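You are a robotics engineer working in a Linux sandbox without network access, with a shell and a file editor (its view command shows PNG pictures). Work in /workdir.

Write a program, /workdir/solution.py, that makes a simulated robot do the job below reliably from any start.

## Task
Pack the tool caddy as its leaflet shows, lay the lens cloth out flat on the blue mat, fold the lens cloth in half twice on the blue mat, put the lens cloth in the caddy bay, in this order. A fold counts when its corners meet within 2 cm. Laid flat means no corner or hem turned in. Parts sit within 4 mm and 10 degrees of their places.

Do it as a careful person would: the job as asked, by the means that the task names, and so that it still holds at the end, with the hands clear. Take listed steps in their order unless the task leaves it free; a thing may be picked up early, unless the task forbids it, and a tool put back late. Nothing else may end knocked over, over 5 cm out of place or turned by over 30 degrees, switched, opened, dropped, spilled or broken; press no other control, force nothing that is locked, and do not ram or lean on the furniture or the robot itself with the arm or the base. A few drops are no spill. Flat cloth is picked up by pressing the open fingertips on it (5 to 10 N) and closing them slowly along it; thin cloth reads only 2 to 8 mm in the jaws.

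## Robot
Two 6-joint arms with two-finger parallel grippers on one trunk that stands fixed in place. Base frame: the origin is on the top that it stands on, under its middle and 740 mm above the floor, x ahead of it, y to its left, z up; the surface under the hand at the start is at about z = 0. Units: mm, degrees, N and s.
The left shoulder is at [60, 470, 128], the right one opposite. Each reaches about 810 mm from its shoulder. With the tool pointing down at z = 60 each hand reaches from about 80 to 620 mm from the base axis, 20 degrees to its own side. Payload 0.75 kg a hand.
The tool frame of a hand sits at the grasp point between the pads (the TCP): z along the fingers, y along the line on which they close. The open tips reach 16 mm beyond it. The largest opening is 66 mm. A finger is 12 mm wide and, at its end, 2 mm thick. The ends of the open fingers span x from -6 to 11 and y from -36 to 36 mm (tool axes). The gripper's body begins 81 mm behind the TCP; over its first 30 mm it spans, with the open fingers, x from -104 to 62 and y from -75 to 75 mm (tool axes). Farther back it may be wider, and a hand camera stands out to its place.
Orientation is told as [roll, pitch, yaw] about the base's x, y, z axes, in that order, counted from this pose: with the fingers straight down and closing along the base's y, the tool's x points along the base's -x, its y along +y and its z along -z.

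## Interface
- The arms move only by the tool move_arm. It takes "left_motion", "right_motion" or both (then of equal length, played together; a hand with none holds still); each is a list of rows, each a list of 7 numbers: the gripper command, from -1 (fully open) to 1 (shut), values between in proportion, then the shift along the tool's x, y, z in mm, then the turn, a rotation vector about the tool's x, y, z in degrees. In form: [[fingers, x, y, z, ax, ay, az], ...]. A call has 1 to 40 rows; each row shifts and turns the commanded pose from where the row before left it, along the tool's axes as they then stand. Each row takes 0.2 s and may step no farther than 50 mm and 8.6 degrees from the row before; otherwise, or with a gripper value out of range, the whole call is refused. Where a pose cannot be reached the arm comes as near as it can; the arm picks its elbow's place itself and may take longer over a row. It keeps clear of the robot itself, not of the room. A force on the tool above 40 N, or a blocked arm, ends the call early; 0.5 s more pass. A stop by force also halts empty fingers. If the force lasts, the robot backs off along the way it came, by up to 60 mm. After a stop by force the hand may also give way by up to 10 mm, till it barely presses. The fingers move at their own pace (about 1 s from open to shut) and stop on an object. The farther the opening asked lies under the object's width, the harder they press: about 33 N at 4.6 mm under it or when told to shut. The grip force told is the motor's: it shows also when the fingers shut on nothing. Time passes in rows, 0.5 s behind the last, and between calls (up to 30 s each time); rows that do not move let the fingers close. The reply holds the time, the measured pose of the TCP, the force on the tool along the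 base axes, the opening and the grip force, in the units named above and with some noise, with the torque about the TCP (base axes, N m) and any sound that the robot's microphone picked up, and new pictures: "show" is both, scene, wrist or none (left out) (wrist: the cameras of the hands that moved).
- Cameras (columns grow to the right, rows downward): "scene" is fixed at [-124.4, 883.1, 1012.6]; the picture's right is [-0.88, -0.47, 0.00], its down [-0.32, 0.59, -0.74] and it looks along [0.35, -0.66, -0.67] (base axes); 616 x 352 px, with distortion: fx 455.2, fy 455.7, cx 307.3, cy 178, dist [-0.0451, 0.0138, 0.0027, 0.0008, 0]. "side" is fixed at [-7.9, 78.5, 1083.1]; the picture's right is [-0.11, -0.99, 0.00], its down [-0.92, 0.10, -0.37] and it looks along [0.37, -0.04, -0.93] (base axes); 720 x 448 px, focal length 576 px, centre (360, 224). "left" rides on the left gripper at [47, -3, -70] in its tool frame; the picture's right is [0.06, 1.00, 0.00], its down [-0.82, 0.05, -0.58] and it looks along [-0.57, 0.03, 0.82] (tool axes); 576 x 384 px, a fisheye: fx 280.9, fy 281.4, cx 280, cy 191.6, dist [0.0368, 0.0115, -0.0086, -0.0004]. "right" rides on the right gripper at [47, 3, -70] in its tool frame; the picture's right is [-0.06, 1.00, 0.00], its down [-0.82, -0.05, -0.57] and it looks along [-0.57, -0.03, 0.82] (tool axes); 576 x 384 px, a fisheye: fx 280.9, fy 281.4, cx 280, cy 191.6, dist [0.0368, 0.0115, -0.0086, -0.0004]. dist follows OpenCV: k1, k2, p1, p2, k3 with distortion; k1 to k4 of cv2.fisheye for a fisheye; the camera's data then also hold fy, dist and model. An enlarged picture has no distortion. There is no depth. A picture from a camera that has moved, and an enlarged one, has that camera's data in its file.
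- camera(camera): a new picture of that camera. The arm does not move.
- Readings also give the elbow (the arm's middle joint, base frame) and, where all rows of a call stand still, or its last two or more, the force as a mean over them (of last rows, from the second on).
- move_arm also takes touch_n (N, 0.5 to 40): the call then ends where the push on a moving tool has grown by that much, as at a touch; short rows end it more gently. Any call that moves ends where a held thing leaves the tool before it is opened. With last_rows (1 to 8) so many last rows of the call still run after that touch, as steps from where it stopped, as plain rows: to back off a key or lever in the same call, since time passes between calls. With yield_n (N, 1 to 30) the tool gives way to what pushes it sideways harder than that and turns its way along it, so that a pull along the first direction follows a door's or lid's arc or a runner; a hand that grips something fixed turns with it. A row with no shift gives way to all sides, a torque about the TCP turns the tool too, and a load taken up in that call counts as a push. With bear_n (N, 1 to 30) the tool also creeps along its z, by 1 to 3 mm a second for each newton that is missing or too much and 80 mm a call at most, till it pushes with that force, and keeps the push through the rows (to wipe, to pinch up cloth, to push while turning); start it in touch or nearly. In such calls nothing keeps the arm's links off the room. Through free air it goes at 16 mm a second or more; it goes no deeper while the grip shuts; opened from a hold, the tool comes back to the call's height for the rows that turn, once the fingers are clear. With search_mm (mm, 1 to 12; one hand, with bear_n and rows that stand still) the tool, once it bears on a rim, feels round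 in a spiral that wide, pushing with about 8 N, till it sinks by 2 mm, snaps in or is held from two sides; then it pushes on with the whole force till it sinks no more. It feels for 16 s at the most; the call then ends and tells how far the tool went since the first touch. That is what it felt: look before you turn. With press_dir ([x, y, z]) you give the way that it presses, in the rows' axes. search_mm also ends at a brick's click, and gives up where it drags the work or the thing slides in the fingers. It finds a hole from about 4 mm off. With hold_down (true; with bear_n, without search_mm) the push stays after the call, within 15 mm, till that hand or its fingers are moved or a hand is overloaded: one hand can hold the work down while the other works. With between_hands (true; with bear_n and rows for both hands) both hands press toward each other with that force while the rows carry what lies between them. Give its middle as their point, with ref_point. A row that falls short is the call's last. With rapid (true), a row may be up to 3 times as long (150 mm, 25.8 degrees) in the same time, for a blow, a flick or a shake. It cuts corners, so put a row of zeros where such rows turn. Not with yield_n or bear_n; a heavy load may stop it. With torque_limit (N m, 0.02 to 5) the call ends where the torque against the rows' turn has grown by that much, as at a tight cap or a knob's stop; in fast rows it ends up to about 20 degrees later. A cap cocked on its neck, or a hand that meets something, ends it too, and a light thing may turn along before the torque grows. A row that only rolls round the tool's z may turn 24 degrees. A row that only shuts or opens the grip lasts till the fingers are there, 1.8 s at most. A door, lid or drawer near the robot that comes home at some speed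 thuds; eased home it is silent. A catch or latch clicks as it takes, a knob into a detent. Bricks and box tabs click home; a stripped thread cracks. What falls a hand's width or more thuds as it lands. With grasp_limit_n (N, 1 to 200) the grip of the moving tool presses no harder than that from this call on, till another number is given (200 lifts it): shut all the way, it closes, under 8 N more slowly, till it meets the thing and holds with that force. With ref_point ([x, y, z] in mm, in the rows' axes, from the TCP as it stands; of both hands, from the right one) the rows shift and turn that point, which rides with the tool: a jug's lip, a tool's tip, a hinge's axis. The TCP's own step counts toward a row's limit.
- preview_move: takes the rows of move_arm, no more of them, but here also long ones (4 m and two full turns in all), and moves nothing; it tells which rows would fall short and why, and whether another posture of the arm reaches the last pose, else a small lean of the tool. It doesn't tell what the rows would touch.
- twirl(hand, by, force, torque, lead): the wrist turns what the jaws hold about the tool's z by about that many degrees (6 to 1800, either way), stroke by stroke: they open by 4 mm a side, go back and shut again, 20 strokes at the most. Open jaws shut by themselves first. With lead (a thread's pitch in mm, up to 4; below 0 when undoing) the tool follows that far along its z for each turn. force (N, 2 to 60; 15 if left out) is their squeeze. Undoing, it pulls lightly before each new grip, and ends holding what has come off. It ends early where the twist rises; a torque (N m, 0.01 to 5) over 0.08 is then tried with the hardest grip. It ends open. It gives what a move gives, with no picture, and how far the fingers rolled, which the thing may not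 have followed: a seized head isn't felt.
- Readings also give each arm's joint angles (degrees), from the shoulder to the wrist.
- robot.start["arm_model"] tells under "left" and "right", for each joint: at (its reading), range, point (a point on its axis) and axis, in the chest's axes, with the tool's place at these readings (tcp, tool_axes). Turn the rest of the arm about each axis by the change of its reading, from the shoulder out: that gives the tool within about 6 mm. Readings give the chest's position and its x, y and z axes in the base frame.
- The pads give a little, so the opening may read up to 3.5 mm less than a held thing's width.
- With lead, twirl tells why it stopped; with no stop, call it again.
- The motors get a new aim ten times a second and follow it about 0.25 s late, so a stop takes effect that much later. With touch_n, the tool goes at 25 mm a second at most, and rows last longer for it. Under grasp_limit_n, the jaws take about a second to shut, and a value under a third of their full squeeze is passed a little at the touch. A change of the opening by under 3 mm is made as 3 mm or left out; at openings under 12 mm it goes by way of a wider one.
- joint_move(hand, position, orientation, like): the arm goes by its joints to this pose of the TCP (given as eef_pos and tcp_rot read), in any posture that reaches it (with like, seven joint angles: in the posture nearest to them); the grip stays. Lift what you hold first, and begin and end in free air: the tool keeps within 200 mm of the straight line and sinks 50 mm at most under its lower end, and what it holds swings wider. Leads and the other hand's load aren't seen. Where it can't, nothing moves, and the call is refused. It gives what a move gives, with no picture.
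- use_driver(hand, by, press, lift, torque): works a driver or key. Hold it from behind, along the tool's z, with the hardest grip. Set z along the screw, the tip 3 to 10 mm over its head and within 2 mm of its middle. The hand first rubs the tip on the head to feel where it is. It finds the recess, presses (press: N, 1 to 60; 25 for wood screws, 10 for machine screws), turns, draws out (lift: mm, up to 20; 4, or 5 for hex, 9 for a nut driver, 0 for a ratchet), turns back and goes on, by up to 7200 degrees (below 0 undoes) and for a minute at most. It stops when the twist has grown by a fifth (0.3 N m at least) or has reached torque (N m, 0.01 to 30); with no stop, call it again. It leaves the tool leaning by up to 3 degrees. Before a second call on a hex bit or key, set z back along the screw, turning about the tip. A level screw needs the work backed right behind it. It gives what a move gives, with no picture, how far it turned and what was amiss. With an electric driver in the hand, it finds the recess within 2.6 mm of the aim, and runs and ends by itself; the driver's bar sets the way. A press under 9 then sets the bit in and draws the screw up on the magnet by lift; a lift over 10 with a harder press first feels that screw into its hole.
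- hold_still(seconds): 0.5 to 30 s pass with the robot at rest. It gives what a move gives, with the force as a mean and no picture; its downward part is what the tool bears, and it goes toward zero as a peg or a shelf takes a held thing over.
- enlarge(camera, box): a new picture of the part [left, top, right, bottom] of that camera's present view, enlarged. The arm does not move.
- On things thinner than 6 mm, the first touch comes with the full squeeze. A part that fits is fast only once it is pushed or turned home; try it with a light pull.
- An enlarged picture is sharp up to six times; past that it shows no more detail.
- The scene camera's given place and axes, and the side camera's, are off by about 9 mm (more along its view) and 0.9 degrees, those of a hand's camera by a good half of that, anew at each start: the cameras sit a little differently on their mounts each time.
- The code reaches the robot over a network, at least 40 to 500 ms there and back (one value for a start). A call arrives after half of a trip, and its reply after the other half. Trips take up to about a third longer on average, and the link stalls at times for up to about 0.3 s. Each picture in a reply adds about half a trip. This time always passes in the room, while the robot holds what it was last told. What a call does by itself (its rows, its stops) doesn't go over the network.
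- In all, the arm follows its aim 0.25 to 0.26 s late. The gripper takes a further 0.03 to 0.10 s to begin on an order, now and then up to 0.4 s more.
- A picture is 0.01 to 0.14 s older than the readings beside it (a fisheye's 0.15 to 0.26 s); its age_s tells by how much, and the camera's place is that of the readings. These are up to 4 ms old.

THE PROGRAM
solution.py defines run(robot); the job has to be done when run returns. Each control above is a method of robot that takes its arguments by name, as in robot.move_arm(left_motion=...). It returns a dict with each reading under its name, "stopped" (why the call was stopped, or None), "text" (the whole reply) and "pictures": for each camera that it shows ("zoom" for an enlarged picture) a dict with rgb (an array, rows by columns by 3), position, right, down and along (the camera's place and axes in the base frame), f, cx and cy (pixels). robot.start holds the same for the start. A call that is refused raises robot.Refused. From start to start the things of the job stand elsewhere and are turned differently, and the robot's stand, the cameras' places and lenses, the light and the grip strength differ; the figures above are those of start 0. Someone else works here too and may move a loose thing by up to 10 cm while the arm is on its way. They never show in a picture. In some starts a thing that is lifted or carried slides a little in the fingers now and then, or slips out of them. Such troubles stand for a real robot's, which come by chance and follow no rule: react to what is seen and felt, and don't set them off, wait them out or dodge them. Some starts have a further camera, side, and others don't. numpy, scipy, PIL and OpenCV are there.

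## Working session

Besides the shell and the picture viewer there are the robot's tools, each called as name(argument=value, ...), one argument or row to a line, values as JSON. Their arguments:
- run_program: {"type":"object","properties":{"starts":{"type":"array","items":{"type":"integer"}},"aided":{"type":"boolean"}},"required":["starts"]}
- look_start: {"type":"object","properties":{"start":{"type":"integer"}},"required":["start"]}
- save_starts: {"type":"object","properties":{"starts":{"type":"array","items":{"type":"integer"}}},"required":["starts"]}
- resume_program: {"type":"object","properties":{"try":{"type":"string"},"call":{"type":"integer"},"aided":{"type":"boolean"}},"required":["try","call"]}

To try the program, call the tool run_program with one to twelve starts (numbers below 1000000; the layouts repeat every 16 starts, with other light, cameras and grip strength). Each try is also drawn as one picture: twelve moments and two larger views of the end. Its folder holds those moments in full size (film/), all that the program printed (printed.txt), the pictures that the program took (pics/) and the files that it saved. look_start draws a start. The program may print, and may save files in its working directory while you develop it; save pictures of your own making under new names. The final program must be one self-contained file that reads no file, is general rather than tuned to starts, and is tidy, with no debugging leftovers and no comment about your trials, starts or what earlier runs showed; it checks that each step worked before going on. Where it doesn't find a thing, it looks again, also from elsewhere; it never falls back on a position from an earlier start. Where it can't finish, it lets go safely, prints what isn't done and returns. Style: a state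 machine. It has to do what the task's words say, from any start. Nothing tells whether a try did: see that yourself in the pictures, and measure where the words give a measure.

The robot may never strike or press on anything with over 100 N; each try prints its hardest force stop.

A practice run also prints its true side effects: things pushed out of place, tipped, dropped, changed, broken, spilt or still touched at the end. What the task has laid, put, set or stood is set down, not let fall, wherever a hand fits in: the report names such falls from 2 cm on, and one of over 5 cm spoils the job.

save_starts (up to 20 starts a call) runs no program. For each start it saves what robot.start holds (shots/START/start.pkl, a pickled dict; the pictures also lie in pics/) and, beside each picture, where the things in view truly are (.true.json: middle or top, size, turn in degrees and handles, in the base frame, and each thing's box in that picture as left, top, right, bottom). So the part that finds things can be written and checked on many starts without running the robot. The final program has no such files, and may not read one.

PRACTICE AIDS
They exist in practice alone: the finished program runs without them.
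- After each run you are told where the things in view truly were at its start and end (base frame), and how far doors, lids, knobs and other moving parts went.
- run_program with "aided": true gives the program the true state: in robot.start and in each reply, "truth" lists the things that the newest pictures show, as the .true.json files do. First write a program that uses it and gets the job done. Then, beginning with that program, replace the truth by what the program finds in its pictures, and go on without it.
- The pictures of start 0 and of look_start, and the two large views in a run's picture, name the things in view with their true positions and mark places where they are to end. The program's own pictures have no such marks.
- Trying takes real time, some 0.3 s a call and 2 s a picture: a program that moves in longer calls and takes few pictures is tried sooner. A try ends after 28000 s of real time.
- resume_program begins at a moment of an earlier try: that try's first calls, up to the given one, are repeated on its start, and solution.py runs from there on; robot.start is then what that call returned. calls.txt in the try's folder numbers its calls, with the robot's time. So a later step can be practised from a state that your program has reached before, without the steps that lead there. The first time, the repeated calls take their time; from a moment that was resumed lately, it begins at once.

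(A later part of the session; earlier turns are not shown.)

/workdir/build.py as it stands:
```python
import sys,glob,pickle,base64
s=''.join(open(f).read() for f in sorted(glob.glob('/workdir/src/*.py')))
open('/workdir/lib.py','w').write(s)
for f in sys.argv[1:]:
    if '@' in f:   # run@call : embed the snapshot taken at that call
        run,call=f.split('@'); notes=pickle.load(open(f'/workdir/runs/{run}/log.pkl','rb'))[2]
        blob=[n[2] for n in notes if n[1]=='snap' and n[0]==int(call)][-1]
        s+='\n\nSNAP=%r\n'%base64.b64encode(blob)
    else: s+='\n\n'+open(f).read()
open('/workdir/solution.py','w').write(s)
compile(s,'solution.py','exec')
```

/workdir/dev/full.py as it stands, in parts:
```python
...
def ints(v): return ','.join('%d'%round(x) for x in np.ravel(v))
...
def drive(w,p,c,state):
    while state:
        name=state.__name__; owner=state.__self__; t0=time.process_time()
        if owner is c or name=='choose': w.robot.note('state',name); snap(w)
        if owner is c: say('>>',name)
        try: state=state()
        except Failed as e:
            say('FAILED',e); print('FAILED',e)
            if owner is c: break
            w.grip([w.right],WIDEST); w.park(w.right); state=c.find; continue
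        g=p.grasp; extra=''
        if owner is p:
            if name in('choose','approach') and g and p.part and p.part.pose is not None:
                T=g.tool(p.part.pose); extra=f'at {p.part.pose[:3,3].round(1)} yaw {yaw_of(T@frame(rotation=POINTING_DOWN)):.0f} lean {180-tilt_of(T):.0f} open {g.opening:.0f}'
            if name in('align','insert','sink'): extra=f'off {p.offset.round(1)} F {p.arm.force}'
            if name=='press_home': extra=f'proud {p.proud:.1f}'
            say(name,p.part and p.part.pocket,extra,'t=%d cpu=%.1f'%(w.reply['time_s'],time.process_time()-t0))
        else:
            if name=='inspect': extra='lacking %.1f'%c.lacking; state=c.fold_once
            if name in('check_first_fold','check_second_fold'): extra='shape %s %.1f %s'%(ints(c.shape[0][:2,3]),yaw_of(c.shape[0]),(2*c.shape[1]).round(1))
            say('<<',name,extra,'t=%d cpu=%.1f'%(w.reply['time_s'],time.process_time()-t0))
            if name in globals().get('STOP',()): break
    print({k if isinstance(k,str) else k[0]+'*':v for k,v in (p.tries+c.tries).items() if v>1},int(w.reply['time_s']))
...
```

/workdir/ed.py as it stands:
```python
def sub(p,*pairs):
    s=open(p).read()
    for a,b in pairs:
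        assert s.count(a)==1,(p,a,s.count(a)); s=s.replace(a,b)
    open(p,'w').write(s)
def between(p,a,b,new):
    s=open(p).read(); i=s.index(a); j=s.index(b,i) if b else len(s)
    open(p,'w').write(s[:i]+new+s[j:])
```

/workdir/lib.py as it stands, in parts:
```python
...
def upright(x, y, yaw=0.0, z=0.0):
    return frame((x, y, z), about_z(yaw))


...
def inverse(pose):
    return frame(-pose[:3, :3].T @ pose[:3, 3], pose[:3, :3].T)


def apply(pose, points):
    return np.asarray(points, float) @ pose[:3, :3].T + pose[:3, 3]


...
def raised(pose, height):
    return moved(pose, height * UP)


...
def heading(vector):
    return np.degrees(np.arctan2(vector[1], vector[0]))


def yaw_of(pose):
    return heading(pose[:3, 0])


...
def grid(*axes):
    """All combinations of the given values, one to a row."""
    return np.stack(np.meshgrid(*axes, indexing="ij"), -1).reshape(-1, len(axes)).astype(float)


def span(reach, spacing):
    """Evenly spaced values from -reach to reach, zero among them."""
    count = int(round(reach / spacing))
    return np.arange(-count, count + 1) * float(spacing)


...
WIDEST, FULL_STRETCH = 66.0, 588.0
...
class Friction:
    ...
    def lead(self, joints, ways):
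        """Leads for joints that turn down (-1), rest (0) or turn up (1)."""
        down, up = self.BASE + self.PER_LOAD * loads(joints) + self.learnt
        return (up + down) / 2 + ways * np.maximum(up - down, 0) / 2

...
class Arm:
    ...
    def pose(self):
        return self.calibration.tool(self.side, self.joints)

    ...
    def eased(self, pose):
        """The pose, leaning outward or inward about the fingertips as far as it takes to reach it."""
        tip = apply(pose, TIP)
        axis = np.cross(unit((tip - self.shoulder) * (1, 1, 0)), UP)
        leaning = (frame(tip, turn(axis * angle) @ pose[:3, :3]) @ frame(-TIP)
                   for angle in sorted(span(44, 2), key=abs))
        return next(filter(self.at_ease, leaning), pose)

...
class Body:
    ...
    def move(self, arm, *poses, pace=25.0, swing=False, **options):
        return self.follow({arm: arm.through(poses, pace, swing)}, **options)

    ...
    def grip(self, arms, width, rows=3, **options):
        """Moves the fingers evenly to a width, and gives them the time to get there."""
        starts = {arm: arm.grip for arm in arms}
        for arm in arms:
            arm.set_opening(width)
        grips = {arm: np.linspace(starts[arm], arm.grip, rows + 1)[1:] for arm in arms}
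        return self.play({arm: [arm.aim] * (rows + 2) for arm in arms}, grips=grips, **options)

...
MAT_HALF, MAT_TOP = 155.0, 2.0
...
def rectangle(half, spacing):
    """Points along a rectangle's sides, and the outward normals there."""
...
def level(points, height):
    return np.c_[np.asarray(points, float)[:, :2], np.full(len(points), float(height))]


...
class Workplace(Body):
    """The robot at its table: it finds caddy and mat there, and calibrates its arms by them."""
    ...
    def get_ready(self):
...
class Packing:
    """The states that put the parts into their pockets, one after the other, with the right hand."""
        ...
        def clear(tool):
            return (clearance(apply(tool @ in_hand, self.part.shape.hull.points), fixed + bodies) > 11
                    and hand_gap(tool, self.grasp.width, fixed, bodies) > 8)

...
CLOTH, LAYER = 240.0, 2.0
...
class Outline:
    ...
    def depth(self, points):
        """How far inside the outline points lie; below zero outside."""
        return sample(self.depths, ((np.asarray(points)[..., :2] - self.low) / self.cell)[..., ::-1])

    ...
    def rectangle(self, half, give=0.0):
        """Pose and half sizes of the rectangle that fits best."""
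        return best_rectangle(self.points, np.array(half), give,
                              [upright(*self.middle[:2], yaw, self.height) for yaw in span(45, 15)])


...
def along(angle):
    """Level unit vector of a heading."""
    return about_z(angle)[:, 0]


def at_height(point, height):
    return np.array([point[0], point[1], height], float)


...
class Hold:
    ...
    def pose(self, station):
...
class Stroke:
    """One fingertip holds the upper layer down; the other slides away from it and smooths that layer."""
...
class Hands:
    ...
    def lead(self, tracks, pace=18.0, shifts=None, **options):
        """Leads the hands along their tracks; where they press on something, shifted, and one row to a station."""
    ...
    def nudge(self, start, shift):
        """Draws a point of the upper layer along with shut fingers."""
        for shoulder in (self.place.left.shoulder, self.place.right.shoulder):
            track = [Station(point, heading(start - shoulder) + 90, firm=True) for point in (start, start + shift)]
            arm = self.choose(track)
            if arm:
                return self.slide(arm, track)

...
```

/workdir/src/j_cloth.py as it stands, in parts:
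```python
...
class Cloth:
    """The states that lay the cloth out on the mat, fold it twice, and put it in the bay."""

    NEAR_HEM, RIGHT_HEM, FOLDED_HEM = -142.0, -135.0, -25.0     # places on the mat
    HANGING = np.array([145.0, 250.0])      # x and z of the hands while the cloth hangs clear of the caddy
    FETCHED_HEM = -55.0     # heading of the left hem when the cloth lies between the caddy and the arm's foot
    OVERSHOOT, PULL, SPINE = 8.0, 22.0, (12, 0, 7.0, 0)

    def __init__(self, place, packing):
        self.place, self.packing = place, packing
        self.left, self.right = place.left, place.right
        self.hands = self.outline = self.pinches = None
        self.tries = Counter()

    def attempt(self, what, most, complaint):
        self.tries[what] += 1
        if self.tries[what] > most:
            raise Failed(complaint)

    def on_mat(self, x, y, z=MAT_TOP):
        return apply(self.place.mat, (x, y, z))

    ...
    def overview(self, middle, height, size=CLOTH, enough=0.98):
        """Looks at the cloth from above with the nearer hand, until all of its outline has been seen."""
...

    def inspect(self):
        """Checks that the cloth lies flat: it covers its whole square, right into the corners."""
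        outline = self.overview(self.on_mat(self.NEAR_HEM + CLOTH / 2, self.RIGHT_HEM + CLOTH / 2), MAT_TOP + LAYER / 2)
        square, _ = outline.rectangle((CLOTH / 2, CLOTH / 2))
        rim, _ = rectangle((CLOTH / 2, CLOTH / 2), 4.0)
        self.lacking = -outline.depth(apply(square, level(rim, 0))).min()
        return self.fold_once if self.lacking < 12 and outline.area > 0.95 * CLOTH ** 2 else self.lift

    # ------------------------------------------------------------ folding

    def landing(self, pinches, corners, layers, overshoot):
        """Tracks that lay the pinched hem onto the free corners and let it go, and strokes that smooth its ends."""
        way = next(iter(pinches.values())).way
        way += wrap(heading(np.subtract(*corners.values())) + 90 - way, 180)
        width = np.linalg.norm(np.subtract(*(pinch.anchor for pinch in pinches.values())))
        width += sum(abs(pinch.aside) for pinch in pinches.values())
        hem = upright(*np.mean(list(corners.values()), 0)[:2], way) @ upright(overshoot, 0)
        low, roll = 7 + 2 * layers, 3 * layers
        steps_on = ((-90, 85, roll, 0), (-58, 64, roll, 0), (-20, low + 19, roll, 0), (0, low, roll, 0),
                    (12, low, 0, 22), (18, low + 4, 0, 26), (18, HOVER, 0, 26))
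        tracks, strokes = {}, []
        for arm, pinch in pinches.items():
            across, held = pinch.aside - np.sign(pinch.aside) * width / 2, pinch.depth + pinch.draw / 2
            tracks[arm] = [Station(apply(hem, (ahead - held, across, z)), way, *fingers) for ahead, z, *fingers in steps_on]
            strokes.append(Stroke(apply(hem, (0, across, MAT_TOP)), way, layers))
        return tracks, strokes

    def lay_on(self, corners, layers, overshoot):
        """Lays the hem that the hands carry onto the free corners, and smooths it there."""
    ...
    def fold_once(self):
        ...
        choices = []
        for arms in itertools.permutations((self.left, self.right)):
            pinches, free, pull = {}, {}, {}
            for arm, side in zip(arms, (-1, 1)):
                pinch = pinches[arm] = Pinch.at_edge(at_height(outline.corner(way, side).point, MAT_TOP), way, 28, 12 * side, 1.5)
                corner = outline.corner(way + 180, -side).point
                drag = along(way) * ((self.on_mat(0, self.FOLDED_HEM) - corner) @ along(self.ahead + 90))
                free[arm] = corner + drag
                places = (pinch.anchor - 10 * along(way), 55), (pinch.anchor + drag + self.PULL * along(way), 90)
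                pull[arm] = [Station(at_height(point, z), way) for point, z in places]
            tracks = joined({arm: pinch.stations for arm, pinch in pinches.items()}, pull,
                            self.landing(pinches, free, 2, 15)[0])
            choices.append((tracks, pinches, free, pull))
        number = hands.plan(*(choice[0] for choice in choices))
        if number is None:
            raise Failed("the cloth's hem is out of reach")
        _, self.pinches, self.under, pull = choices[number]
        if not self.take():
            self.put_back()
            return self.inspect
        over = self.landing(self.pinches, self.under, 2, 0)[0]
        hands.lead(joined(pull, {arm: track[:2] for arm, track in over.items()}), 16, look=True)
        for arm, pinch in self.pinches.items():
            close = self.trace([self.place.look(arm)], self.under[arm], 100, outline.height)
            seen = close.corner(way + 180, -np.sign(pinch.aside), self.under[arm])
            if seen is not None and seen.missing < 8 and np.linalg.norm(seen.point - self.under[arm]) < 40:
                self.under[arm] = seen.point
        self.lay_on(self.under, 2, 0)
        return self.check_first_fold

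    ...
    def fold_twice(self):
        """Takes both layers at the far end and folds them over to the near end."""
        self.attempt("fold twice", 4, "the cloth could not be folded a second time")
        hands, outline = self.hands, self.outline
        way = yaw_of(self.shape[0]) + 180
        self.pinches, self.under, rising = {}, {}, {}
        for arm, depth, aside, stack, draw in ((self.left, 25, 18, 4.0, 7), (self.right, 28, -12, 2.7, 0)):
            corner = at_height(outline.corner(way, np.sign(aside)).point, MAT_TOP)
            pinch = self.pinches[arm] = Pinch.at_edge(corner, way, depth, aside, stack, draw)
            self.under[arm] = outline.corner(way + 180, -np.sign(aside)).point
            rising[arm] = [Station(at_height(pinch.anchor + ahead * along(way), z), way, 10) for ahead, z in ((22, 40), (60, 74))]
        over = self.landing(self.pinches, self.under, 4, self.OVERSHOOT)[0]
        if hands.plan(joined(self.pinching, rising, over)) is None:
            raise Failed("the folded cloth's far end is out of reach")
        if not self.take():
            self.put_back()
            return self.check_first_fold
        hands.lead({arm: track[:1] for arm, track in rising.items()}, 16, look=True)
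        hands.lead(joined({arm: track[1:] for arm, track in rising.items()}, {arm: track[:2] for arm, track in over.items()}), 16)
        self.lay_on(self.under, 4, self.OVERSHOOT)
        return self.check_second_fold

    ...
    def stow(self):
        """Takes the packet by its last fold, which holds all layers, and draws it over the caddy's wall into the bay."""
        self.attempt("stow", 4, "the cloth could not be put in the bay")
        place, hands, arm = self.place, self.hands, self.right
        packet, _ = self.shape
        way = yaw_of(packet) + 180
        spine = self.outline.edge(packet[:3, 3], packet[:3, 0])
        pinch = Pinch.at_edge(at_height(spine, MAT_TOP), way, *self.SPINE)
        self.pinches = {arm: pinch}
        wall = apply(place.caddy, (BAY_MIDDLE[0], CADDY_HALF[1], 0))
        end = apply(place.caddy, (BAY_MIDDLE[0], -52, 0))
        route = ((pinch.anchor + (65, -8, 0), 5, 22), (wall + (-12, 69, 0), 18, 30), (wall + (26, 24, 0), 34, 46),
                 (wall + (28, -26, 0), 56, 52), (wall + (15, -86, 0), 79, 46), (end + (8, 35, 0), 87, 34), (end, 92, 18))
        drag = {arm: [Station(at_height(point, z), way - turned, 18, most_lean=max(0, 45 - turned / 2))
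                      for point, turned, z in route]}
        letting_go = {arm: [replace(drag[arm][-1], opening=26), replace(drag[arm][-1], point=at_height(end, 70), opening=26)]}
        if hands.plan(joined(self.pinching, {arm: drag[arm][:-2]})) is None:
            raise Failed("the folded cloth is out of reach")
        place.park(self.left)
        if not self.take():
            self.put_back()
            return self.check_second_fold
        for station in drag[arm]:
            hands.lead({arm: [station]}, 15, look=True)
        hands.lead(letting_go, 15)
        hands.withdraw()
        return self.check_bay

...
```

```bash
cd /workdir && grep -v why runs/031_start1/say.txt | head -36 | cut -c1-170; grep -v why runs/032_start1/say.txt | head -14 | cut -c1-170
```

```text
[0] >> inspect
[3]   overview area 1.018 in view 1.00 | true 474,200,3 238,198,6 222,-45,4 465,-49,4 open 0.99 top 9
[3] << inspect lacking 7.7 t=721 cpu=1.5
[3] >> fold_once
[3]   plan 0 [('l', -1, 0), ('r', -1, 4)]
[6]     lead l 234,-37,49 o36.0 F1,-5,1 r 454,-39,45 o36.0 F7,7,1 | 474,200,3 238,198,6 222,-45,4 465,-49,4 open 0.99 top 9
[6]     fitted [-2.  -1.4] G28 aside -12
[6]     fitted [ 0.4 -3. ] G28 aside 12
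[9]     press l F-4,13,7 off [ 0.8 -3.1  0.3] tilt [ 0.9 -0.2] r F-8,-8,12 off [0.8 0.3 1.1] tilt [-0.3 -0.2]
[11]     lead l 234,-20,19 o2.1 F0,0,0 r 455,-21,21 o2.1 F5,6,0 | 473,199,3 237,196,6 223,-19,19 458,-22,19 open 0.91 top 32
[11]     pinch l at 234,-19,2 G28 o2.1 r at 454,-22,2 G28 o2.1
[12]     lead l 241,-22,60 o2.1 F4,-10,0 r 461,-18,62 o2.1 F6,6,2 | 464,94,3 233,85,6 231,-21,59 464,-18,61 open 0.57 top 73
[12]     second look 232,84,3 expected 232,66,3
[12]     second look 464,91,3 expected 467,67,3
[13]     lead l 239,57,11 o2.1 F-1,3,-3 r 461,64,15 o2.1 F-4,-5,-1 | 465,95,3 232,85,5 229,57,10 464,64,14 open 0.45 top 29
[14]     lead l 237,74,40 o25.8 F0,1,0 r 459,81,46 o26.1 F0,0,0 | 465,95,3 232,86,4 233,78,16 466,70,15 open 0.49 top 17
[15] << fold_once  t=763 cpu=3.6
[15] >> check_first_fold
[18]   overview area 0.500 in view 1.00 | true 465,95,3 232,86,4 233,78,16 466,70,15 open 0.49 top 17
[18] << check_first_fold shape 344,31 0.9 [245.8 120.6] t=777 cpu=1.3
[20]   peek 232,86,4 300 283 153 465,95,3 232,86,4 233,78,16 466,70,15 open 0.49 top 17
[22]   peek 465,95,3 250 279 150 465,95,3 232,86,4 233,78,16 466,70,15 open 0.49 top 17
[22] >> fold_twice
[22]   plan 0 [('l', -1, -16), ('r', 1, -20)]
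[25]     lead l 454,75,51 o37.8 F3,-1,1 r 465,-12,49 o38.1 F7,6,1 | 465,95,3 232,86,4 233,78,16 466,70,15 open 0.49 top 17
[25]     fitted [ 1.5 -0.5] G28 aside 16
[25]     fitted [-5.9 -5.6] G28 aside -12
[28]     press l F-7,8,9 off [ 3.3 -2.3 -0.4] tilt [0.8 0.7] r F-12,-12,10 off [2.1 1.  1.1] tilt [-0.3  0.5]
[30]     lead l 437,73,21 o1.8 F-2,1,-1 r 441,-18,24 o1.8 F-6,-4,0 | 460,90,4 232,86,4 241,91,15 439,61,29 open 0.47 top 32
[30]     pinch l at 438,74,2 G28 o1.8 r at 439,-18,2 G28 o1.8
[31]     lead l 311,62,63 o1.8 F2,-3,0 r 303,-28,66 o1.8 F2,2,0 | 387,-4,3 232,86,4 241,93,15 312,50,71 open 0.30 top 73
[31]     second look 233,84,4 expected 230,83,4
[31]     second look 214,-19,4 expected 221,-31,4
[32]     lead l 253,67,13 o1.8 F-1,2,-1 r 245,-24,16 o1.8 F1,1,-1 | 343,-4,21 232,86,4 241,96,14 253,55,21 open 0.24 top 42
[33]     lead l 237,67,39 o26.4 F1,-2,-1 r 226,-22,42 o26.4 F0,1,-1 | 343,-3,21 232,86,4 241,97,14 223,62,3 open 0.25 top 37
[34] << fold_twice  t=828 cpu=1.0
[0]   plan 0 [('l', -1, 0)]
[3]     lead l 240,36,50 o11.7 F-1,0,-1 | 465,95,3 232,86,4 233,78,16 466,70,15 open 0.49 top 17
[6]     press l F-3,8,3 off [ 0.1 -2.2 -0.4] tilt [ 0.3 -0.1]
[8]     lead l 241,62,48 o66.0 F0,-2,0 | 465,95,3 232,86,3 229,82,14 464,68,16 open 0.49 top 16
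[8]   plan 0 [('l', 1, -8)]
[10]     lead l 459,44,55 o12.3 F-1,2,0 | 465,95,3 232,86,3 229,82,14 464,68,16 open 0.49 top 16
[13]     press l F-3,3,11 off [ 1.2 -2.9 -0.6] tilt [-0.2  0.6]
[15]     lead l 458,72,50 o66.0 F-2,1,-2 | 465,95,3 232,86,3 229,82,14 468,76,15 open 0.49 top 15
[16] >> check_first_fold
[19]   overview area 0.507 in view 1.00 | true 464,95,3 231,86,3 229,82,14 468,76,15 open 0.49 top 15
[19] << check_first_fold shape 343,28 1.5 [246.2 120.9] t=826 cpu=1.4
[19] >> fold_twice
[19]   plan 0 [('l', -1, -16), ('r', 1, -20)]
[22]     lead l 457,73,50 o41.1 F3,-2,-1 r 466,-14,48 o37.2 F2,2,0 | 464,95,3 231,86,3 229,82,14 468,76,15 open 0.49 top 15
```

```bash
cd /workdir
python3 - <<'E'
from ed import *
p='src/j_cloth.py'
sub(p,("    OVERSHOOT, PULL, SPINE = 8.0, 22.0, (12, 0, 7.0, 0)\n",
"""    # How far ahead of the free corners, and to their left, a hem is laid: it springs back, and the carry draws it back.
    FIRST_OVERSHOOT, SECOND_OVERSHOOT = (8.0, 4.0), (12.0, 2.0)
"""),
("upright(overshoot, 0)","upright(*overshoot)"),
("self.PULL * along(way)","22 * along(way)"),
("self.landing(pinches, free, 2, 15)[0]","self.landing(pinches, free, 2, (20, 0))[0]"),
("self.landing(self.pinches, self.under, 2, 0)[0]","self.landing(self.pinches, self.under, 2, self.FIRST_OVERSHOOT)[0]"),
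("self.lay_on(self.under, 2, 0)","self.lay_on(self.under, 2, self.FIRST_OVERSHOOT)"),
("self.under, 4, self.OVERSHOOT)[0]","self.under, 4, self.SECOND_OVERSHOOT)[0]"),
("self.lay_on(self.under, 4, self.OVERSHOOT)","self.lay_on(self.under, 4, self.SECOND_OVERSHOOT)"),
("way, *self.SPINE)","way, 14, 0, 6.5)"),
("        for station in drag[arm]:\n            hands.lead({arm: [station]}, 15, look=True)\n","        hands.lead(drag, 15, look=True)\n"),
)
between(p,"    def inspect(self):","    # ------------------------------------------------------------ folding",'''    def inspect(self):
        """Checks that the cloth lies flat: it covers its whole square, right into the corners."""
        outline = self.overview(self.on_mat(self.NEAR_HEM + CLOTH / 2, self.RIGHT_HEM + CLOTH / 2), MAT_TOP + LAYER / 2)
        self.shape = square, half = outline.rectangle((CLOTH / 2 + 1, CLOTH / 2 + 1))
        rim = apply(square, level(np.vstack([rectangle(half, 4.0)[0], grid((-1, 1), (-1, 1)) * half]), 0))
        self.flaw = rim[outline.depth(rim).argmin()]
        self.lacking = -float(outline.depth(self.flaw))
        if self.lacking < (11 if self.tries["smooth"] < 4 else 16) and outline.area > 0.96 * CLOTH ** 2:
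            return self.fold_once
        return self.smooth

    def smooth(self):
        """Draws the hem out where it falls short of the square, or strokes a turned corner open."""
        self.attempt("smooth", 7, "the cloth could not be laid out flat")
        outline, square = self.outline, self.shape[0]
        edge = outline.points[np.linalg.norm(outline.points - self.flaw, axis=1).argmin()]
        x, y = np.sign(apply(inverse(square), self.flaw)[:2])
        corner = outline.corner(yaw_of(square) + 90 * (1 + x), x * y, edge)
        blunt = corner is not None and corner.missing > 6 and np.linalg.norm(corner.point - self.flaw) < 25
        if blunt and corner.missing < 22 and self.tries["smooth"] % 2:
            self.hands.smooth(Stroke(at_height(corner.point, MAT_TOP), heading(corner.point - edge), 1))
        else:
            spots = edge + level(grid(span(30, 2), span(30, 2)), 0)
            cost = np.linalg.norm(spots - edge, axis=1) + 10 * np.maximum(9 - outline.depth(spots), 0)
            self.hands.nudge(spots[cost.argmin()], (self.flaw - edge) * (1 + 2 / self.lacking))
        return self.inspect

''')
sub('dev/full.py',("extra='lacking %.1f'%c.lacking; state=c.fold_once","extra='lacking %.1f at %s'%(c.lacking,ints(c.flaw))"),
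("            if owner is c: break\n","            if owner is c and name=='smooth' and c.outline.area>0.88*CLOTH**2: state=c.fold_once; continue\n            if owner is c: break\n"))
E
cat > src/k_main.py <<'E'


# ---------------------------------------------------------------- the job

def let_go(place):
    """Opens the hands where they are, and lifts them clear."""
    for arm in (place.left, place.right):
        if arm.opening < WIDEST - 4:
            place.grip([arm], min(WIDEST, arm.opening + 14))
        place.move(arm, arm.eased(raised(arm.pose, max(0.0, 150 - arm.pose[2, 3]))), pace=12)


def run(robot):
    place = Workplace(robot)
    packing = Packing(place, then=lambda: cloth.find)
    cloth = Cloth(place, packing)
    try:
        place.get_ready()
        state = packing.survey
        while state:
            state = state()
    except (Failed, robot.Refused) as trouble:
        let_go(place)
        print(f"Not done: {trouble}.")
    else:
        print("The caddy is packed, and the folded cloth lies in its bay.")
E
python3 build.py dev/log.py dev/full.py && cat dryc.py | head -60
```

```text
"""dry run of the cloth states with a scripted outline"""
from fake import *
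import fake,os,time
def room(w):
    w.backdrop=[s.placed(w.caddy) for s in (S.LEAFLET,S.WALL)]; w.right_edge=w.caddy[1,3]-470; return w
S.begin=lambda robot:room(fake.begin(robot)); S.Logged.save=lambda s:0; S.FROM=os.environ.get('FROM','find'); S.Locator.mat=lambda *a:None
class Flat:
    def __init__(self,poly):
        self.camera=frame((300,0,1e5)); im=np.zeros((2000,2000),np.float32); cv2.fillPoly(im,[np.round(np.array(poly)[:,:2]+1000).astype(np.int32)],1); self.colours={'yellow':im}
    def shows(self,p): return np.ones(len(p),bool)
    def project(self,p): return p[:,:2]+1000
def box(x0,x1,y0,y1): return [(x0,y0),(x1,y0),(x1,y1),(x0,y1)]
def trace(c,pictures,middle,reach,height,cell=1.25):
    import inspect
    names=[f.function for f in inspect.stack()]; m=c.place.mat[1,3]; x=370+c.NEAR_HEM
    C=[t for t in c.place.robot.start['truth'] if t['name']=='lens cloth'][0]['own_corners']
    if 'find' in names or 'fetch' in names and 'take' not in names and c.right.tip[1]<-300 and not getattr(c,'slid',0): poly=C
    elif 'fetch' in names or 'lift' in names and c.tries['lift']==1: c.slid=1; x0={90:126,140:161,190:164}[round(m)]; poly=apply(upright(x0,-183,-55),level([(0,0),(240,0),(240,-150),(0,-200)],0))
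    elif 'inspect' in names or 'lift' in names or 'fold_once' in names and 'take' in names or 'smooth' in names: poly=box(x,x+240,m+c.RIGHT_HEM,m+c.RIGHT_HEM+240)
    elif 'fold_once' in names: poly=box(x,x+240,m-200,m+c.FOLDED_HEM)
    elif 'check_first_fold' in names or 'fold_twice' in names: poly=box(x,x+242,m+c.FOLDED_HEM-119,m+c.FOLDED_HEM)
    elif 'check_bay' in names: poly=box(420,540,m-340,m-220)
    else: poly=box(x,x+120,m+c.FOLDED_HEM-119,m+c.FOLDED_HEM)
    if 'fetch' in names: c.slid=1
    return S.Outline([Flat(poly)],middle,reach,height,(),cell)
S.Cloth.trace=trace
fetch=S.Cloth.fetch
def fetch2(c): c.slid=1; return fetch(c)
fetch2.__name__='fetch'; S.Cloth.fetch=fetch2
for s in map(int,sys.argv[1:]):
    print('=====',s); S.LOG['f']=open(f'tmp/dry{s}.txt','w'); S.run(Fake(s))
```

```bash
cd /workdir && time python3 dryc.py 1 7 0 2>&1 | tail -12; for s in 1 7 0; do grep -E "plan|FAILED|Error|<<" tmp/dry$s.txt | cut -c1-110 | tr '\n' ';' | sed 's/  */ /g; s/ t=[0-9]*//g'; echo; done
```

```text
===== 1
{} 324
===== 7
{} 328
===== 0
{} 312
[2] << find cpu=0.1;[2] plan 0 [('r', 1, 4)];[10] << fetch cpu=0.2;[10] plan 0 [('l', 1, 40), ('r', -1, 0)];[20] plan 0 [('l', 1, 4), ('r', -1, 8)];[21] << lift cpu=0.3;[30] << lay cpu=0.1;[32] << inspect lacking 1.7 at 227,-46,3 cpu=0.1;[32] plan 0 [('l', -1, 0), ('r', -1, 8)];[44] plan 0 [('l', -1, 0)];[52] plan 0 [('l', -1, 16)];[60] << fold_once cpu=2.5;[61] << check_first_fold shape 349,6 0.0 [241.2 118.8] cpu=0.1;[61] plan 0 [('l', -1, -20), ('r', 1, -12)];[74] plan 0 [('l', 1, 0)];[82] plan 0 [('l', 1, 0)];[90] << fold_twice cpu=1.0;[91] << check_second_fold shape 288,6 -0.0 [120. 118.8] cpu=0.1;[91] plan 0 [('r', -1, 8)];[102] << stow cpu=0.2;[104] << check_bay cpu=0.1;
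[2] << find cpu=0.1;[2] plan 0 [('r', 1, 4)];[11] << fetch cpu=0.2;[11] plan 0 [('l', 1, 36), ('r', -1, 0)];[21] plan 0 [('l', 1, 0), ('r', -1, 16)];[22] << lift cpu=0.3;[31] << lay cpu=0.1;[33] << inspect lacking 1.7 at 227,4,3 cpu=0.1;[33] plan 1 [('r', 1, -12), ('l', 1, -16)];[45] plan 0 [('r', -1, 24)];[53] plan None False;[53] plan 0 [('l', -1, 0)];[62] << fold_once cpu=2.9;[63] << check_first_fold shape 349,56 0.0 [241.2 118.8] cpu=0.1;[63] plan 0 [('l', -1, -16), ('r', -1, 28)];[76] plan 0 [('l', 1, 0)];[84] plan 0 [('l', 1, 0)];[92] << fold_twice cpu=1.1;[93] << check_second_fold shape 288,56 -0.0 [120. 118.8] cpu=0.1;[93] plan 0 [('r', -1, 20)];[104] << stow cpu=0.1;[106] << check_bay cpu=0.1;
[2] << find cpu=0.1;[2] plan 0 [('r', 1, 0)];[9] << fetch cpu=0.1;[9] plan 0 [('l', 1, 36), ('r', -1, 0)];[19] plan 0 [('l', 1, 0), ('r', -1, 28)];[20] << lift cpu=0.3;[29] << lay cpu=0.1;[31] << inspect lacking 1.7 at 227,54,3 cpu=0.1;[31] plan 1 [('r', -1, 4), ('l', -1, 4)];[43] plan None False;[43] plan 0 [('l', -1, 0)];[51] plan 0 [('l', -1, 0)];[59] << fold_once cpu=1.7;[60] << check_first_fold shape 349,106 0.0 [241.2 118.8] cpu=0.1;[60] plan 0 [('l', -1, 0), ('r', -1, 36)];[73] plan 0 [('l', 1, 0)];[81] plan 0 [('l', 1, 0)];[89] << fold_twice cpu=1.0;[90] << check_second_fold shape 288,106 -0.0 [120. 118.8] cpu=0.1;[90] plan 0 [('r', -1, 32)];[101] << stow cpu=0.1;[103] << check_bay cpu=0.1;
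real	0m13.809s
user	0m13.885s
sys	0m0.124s
```

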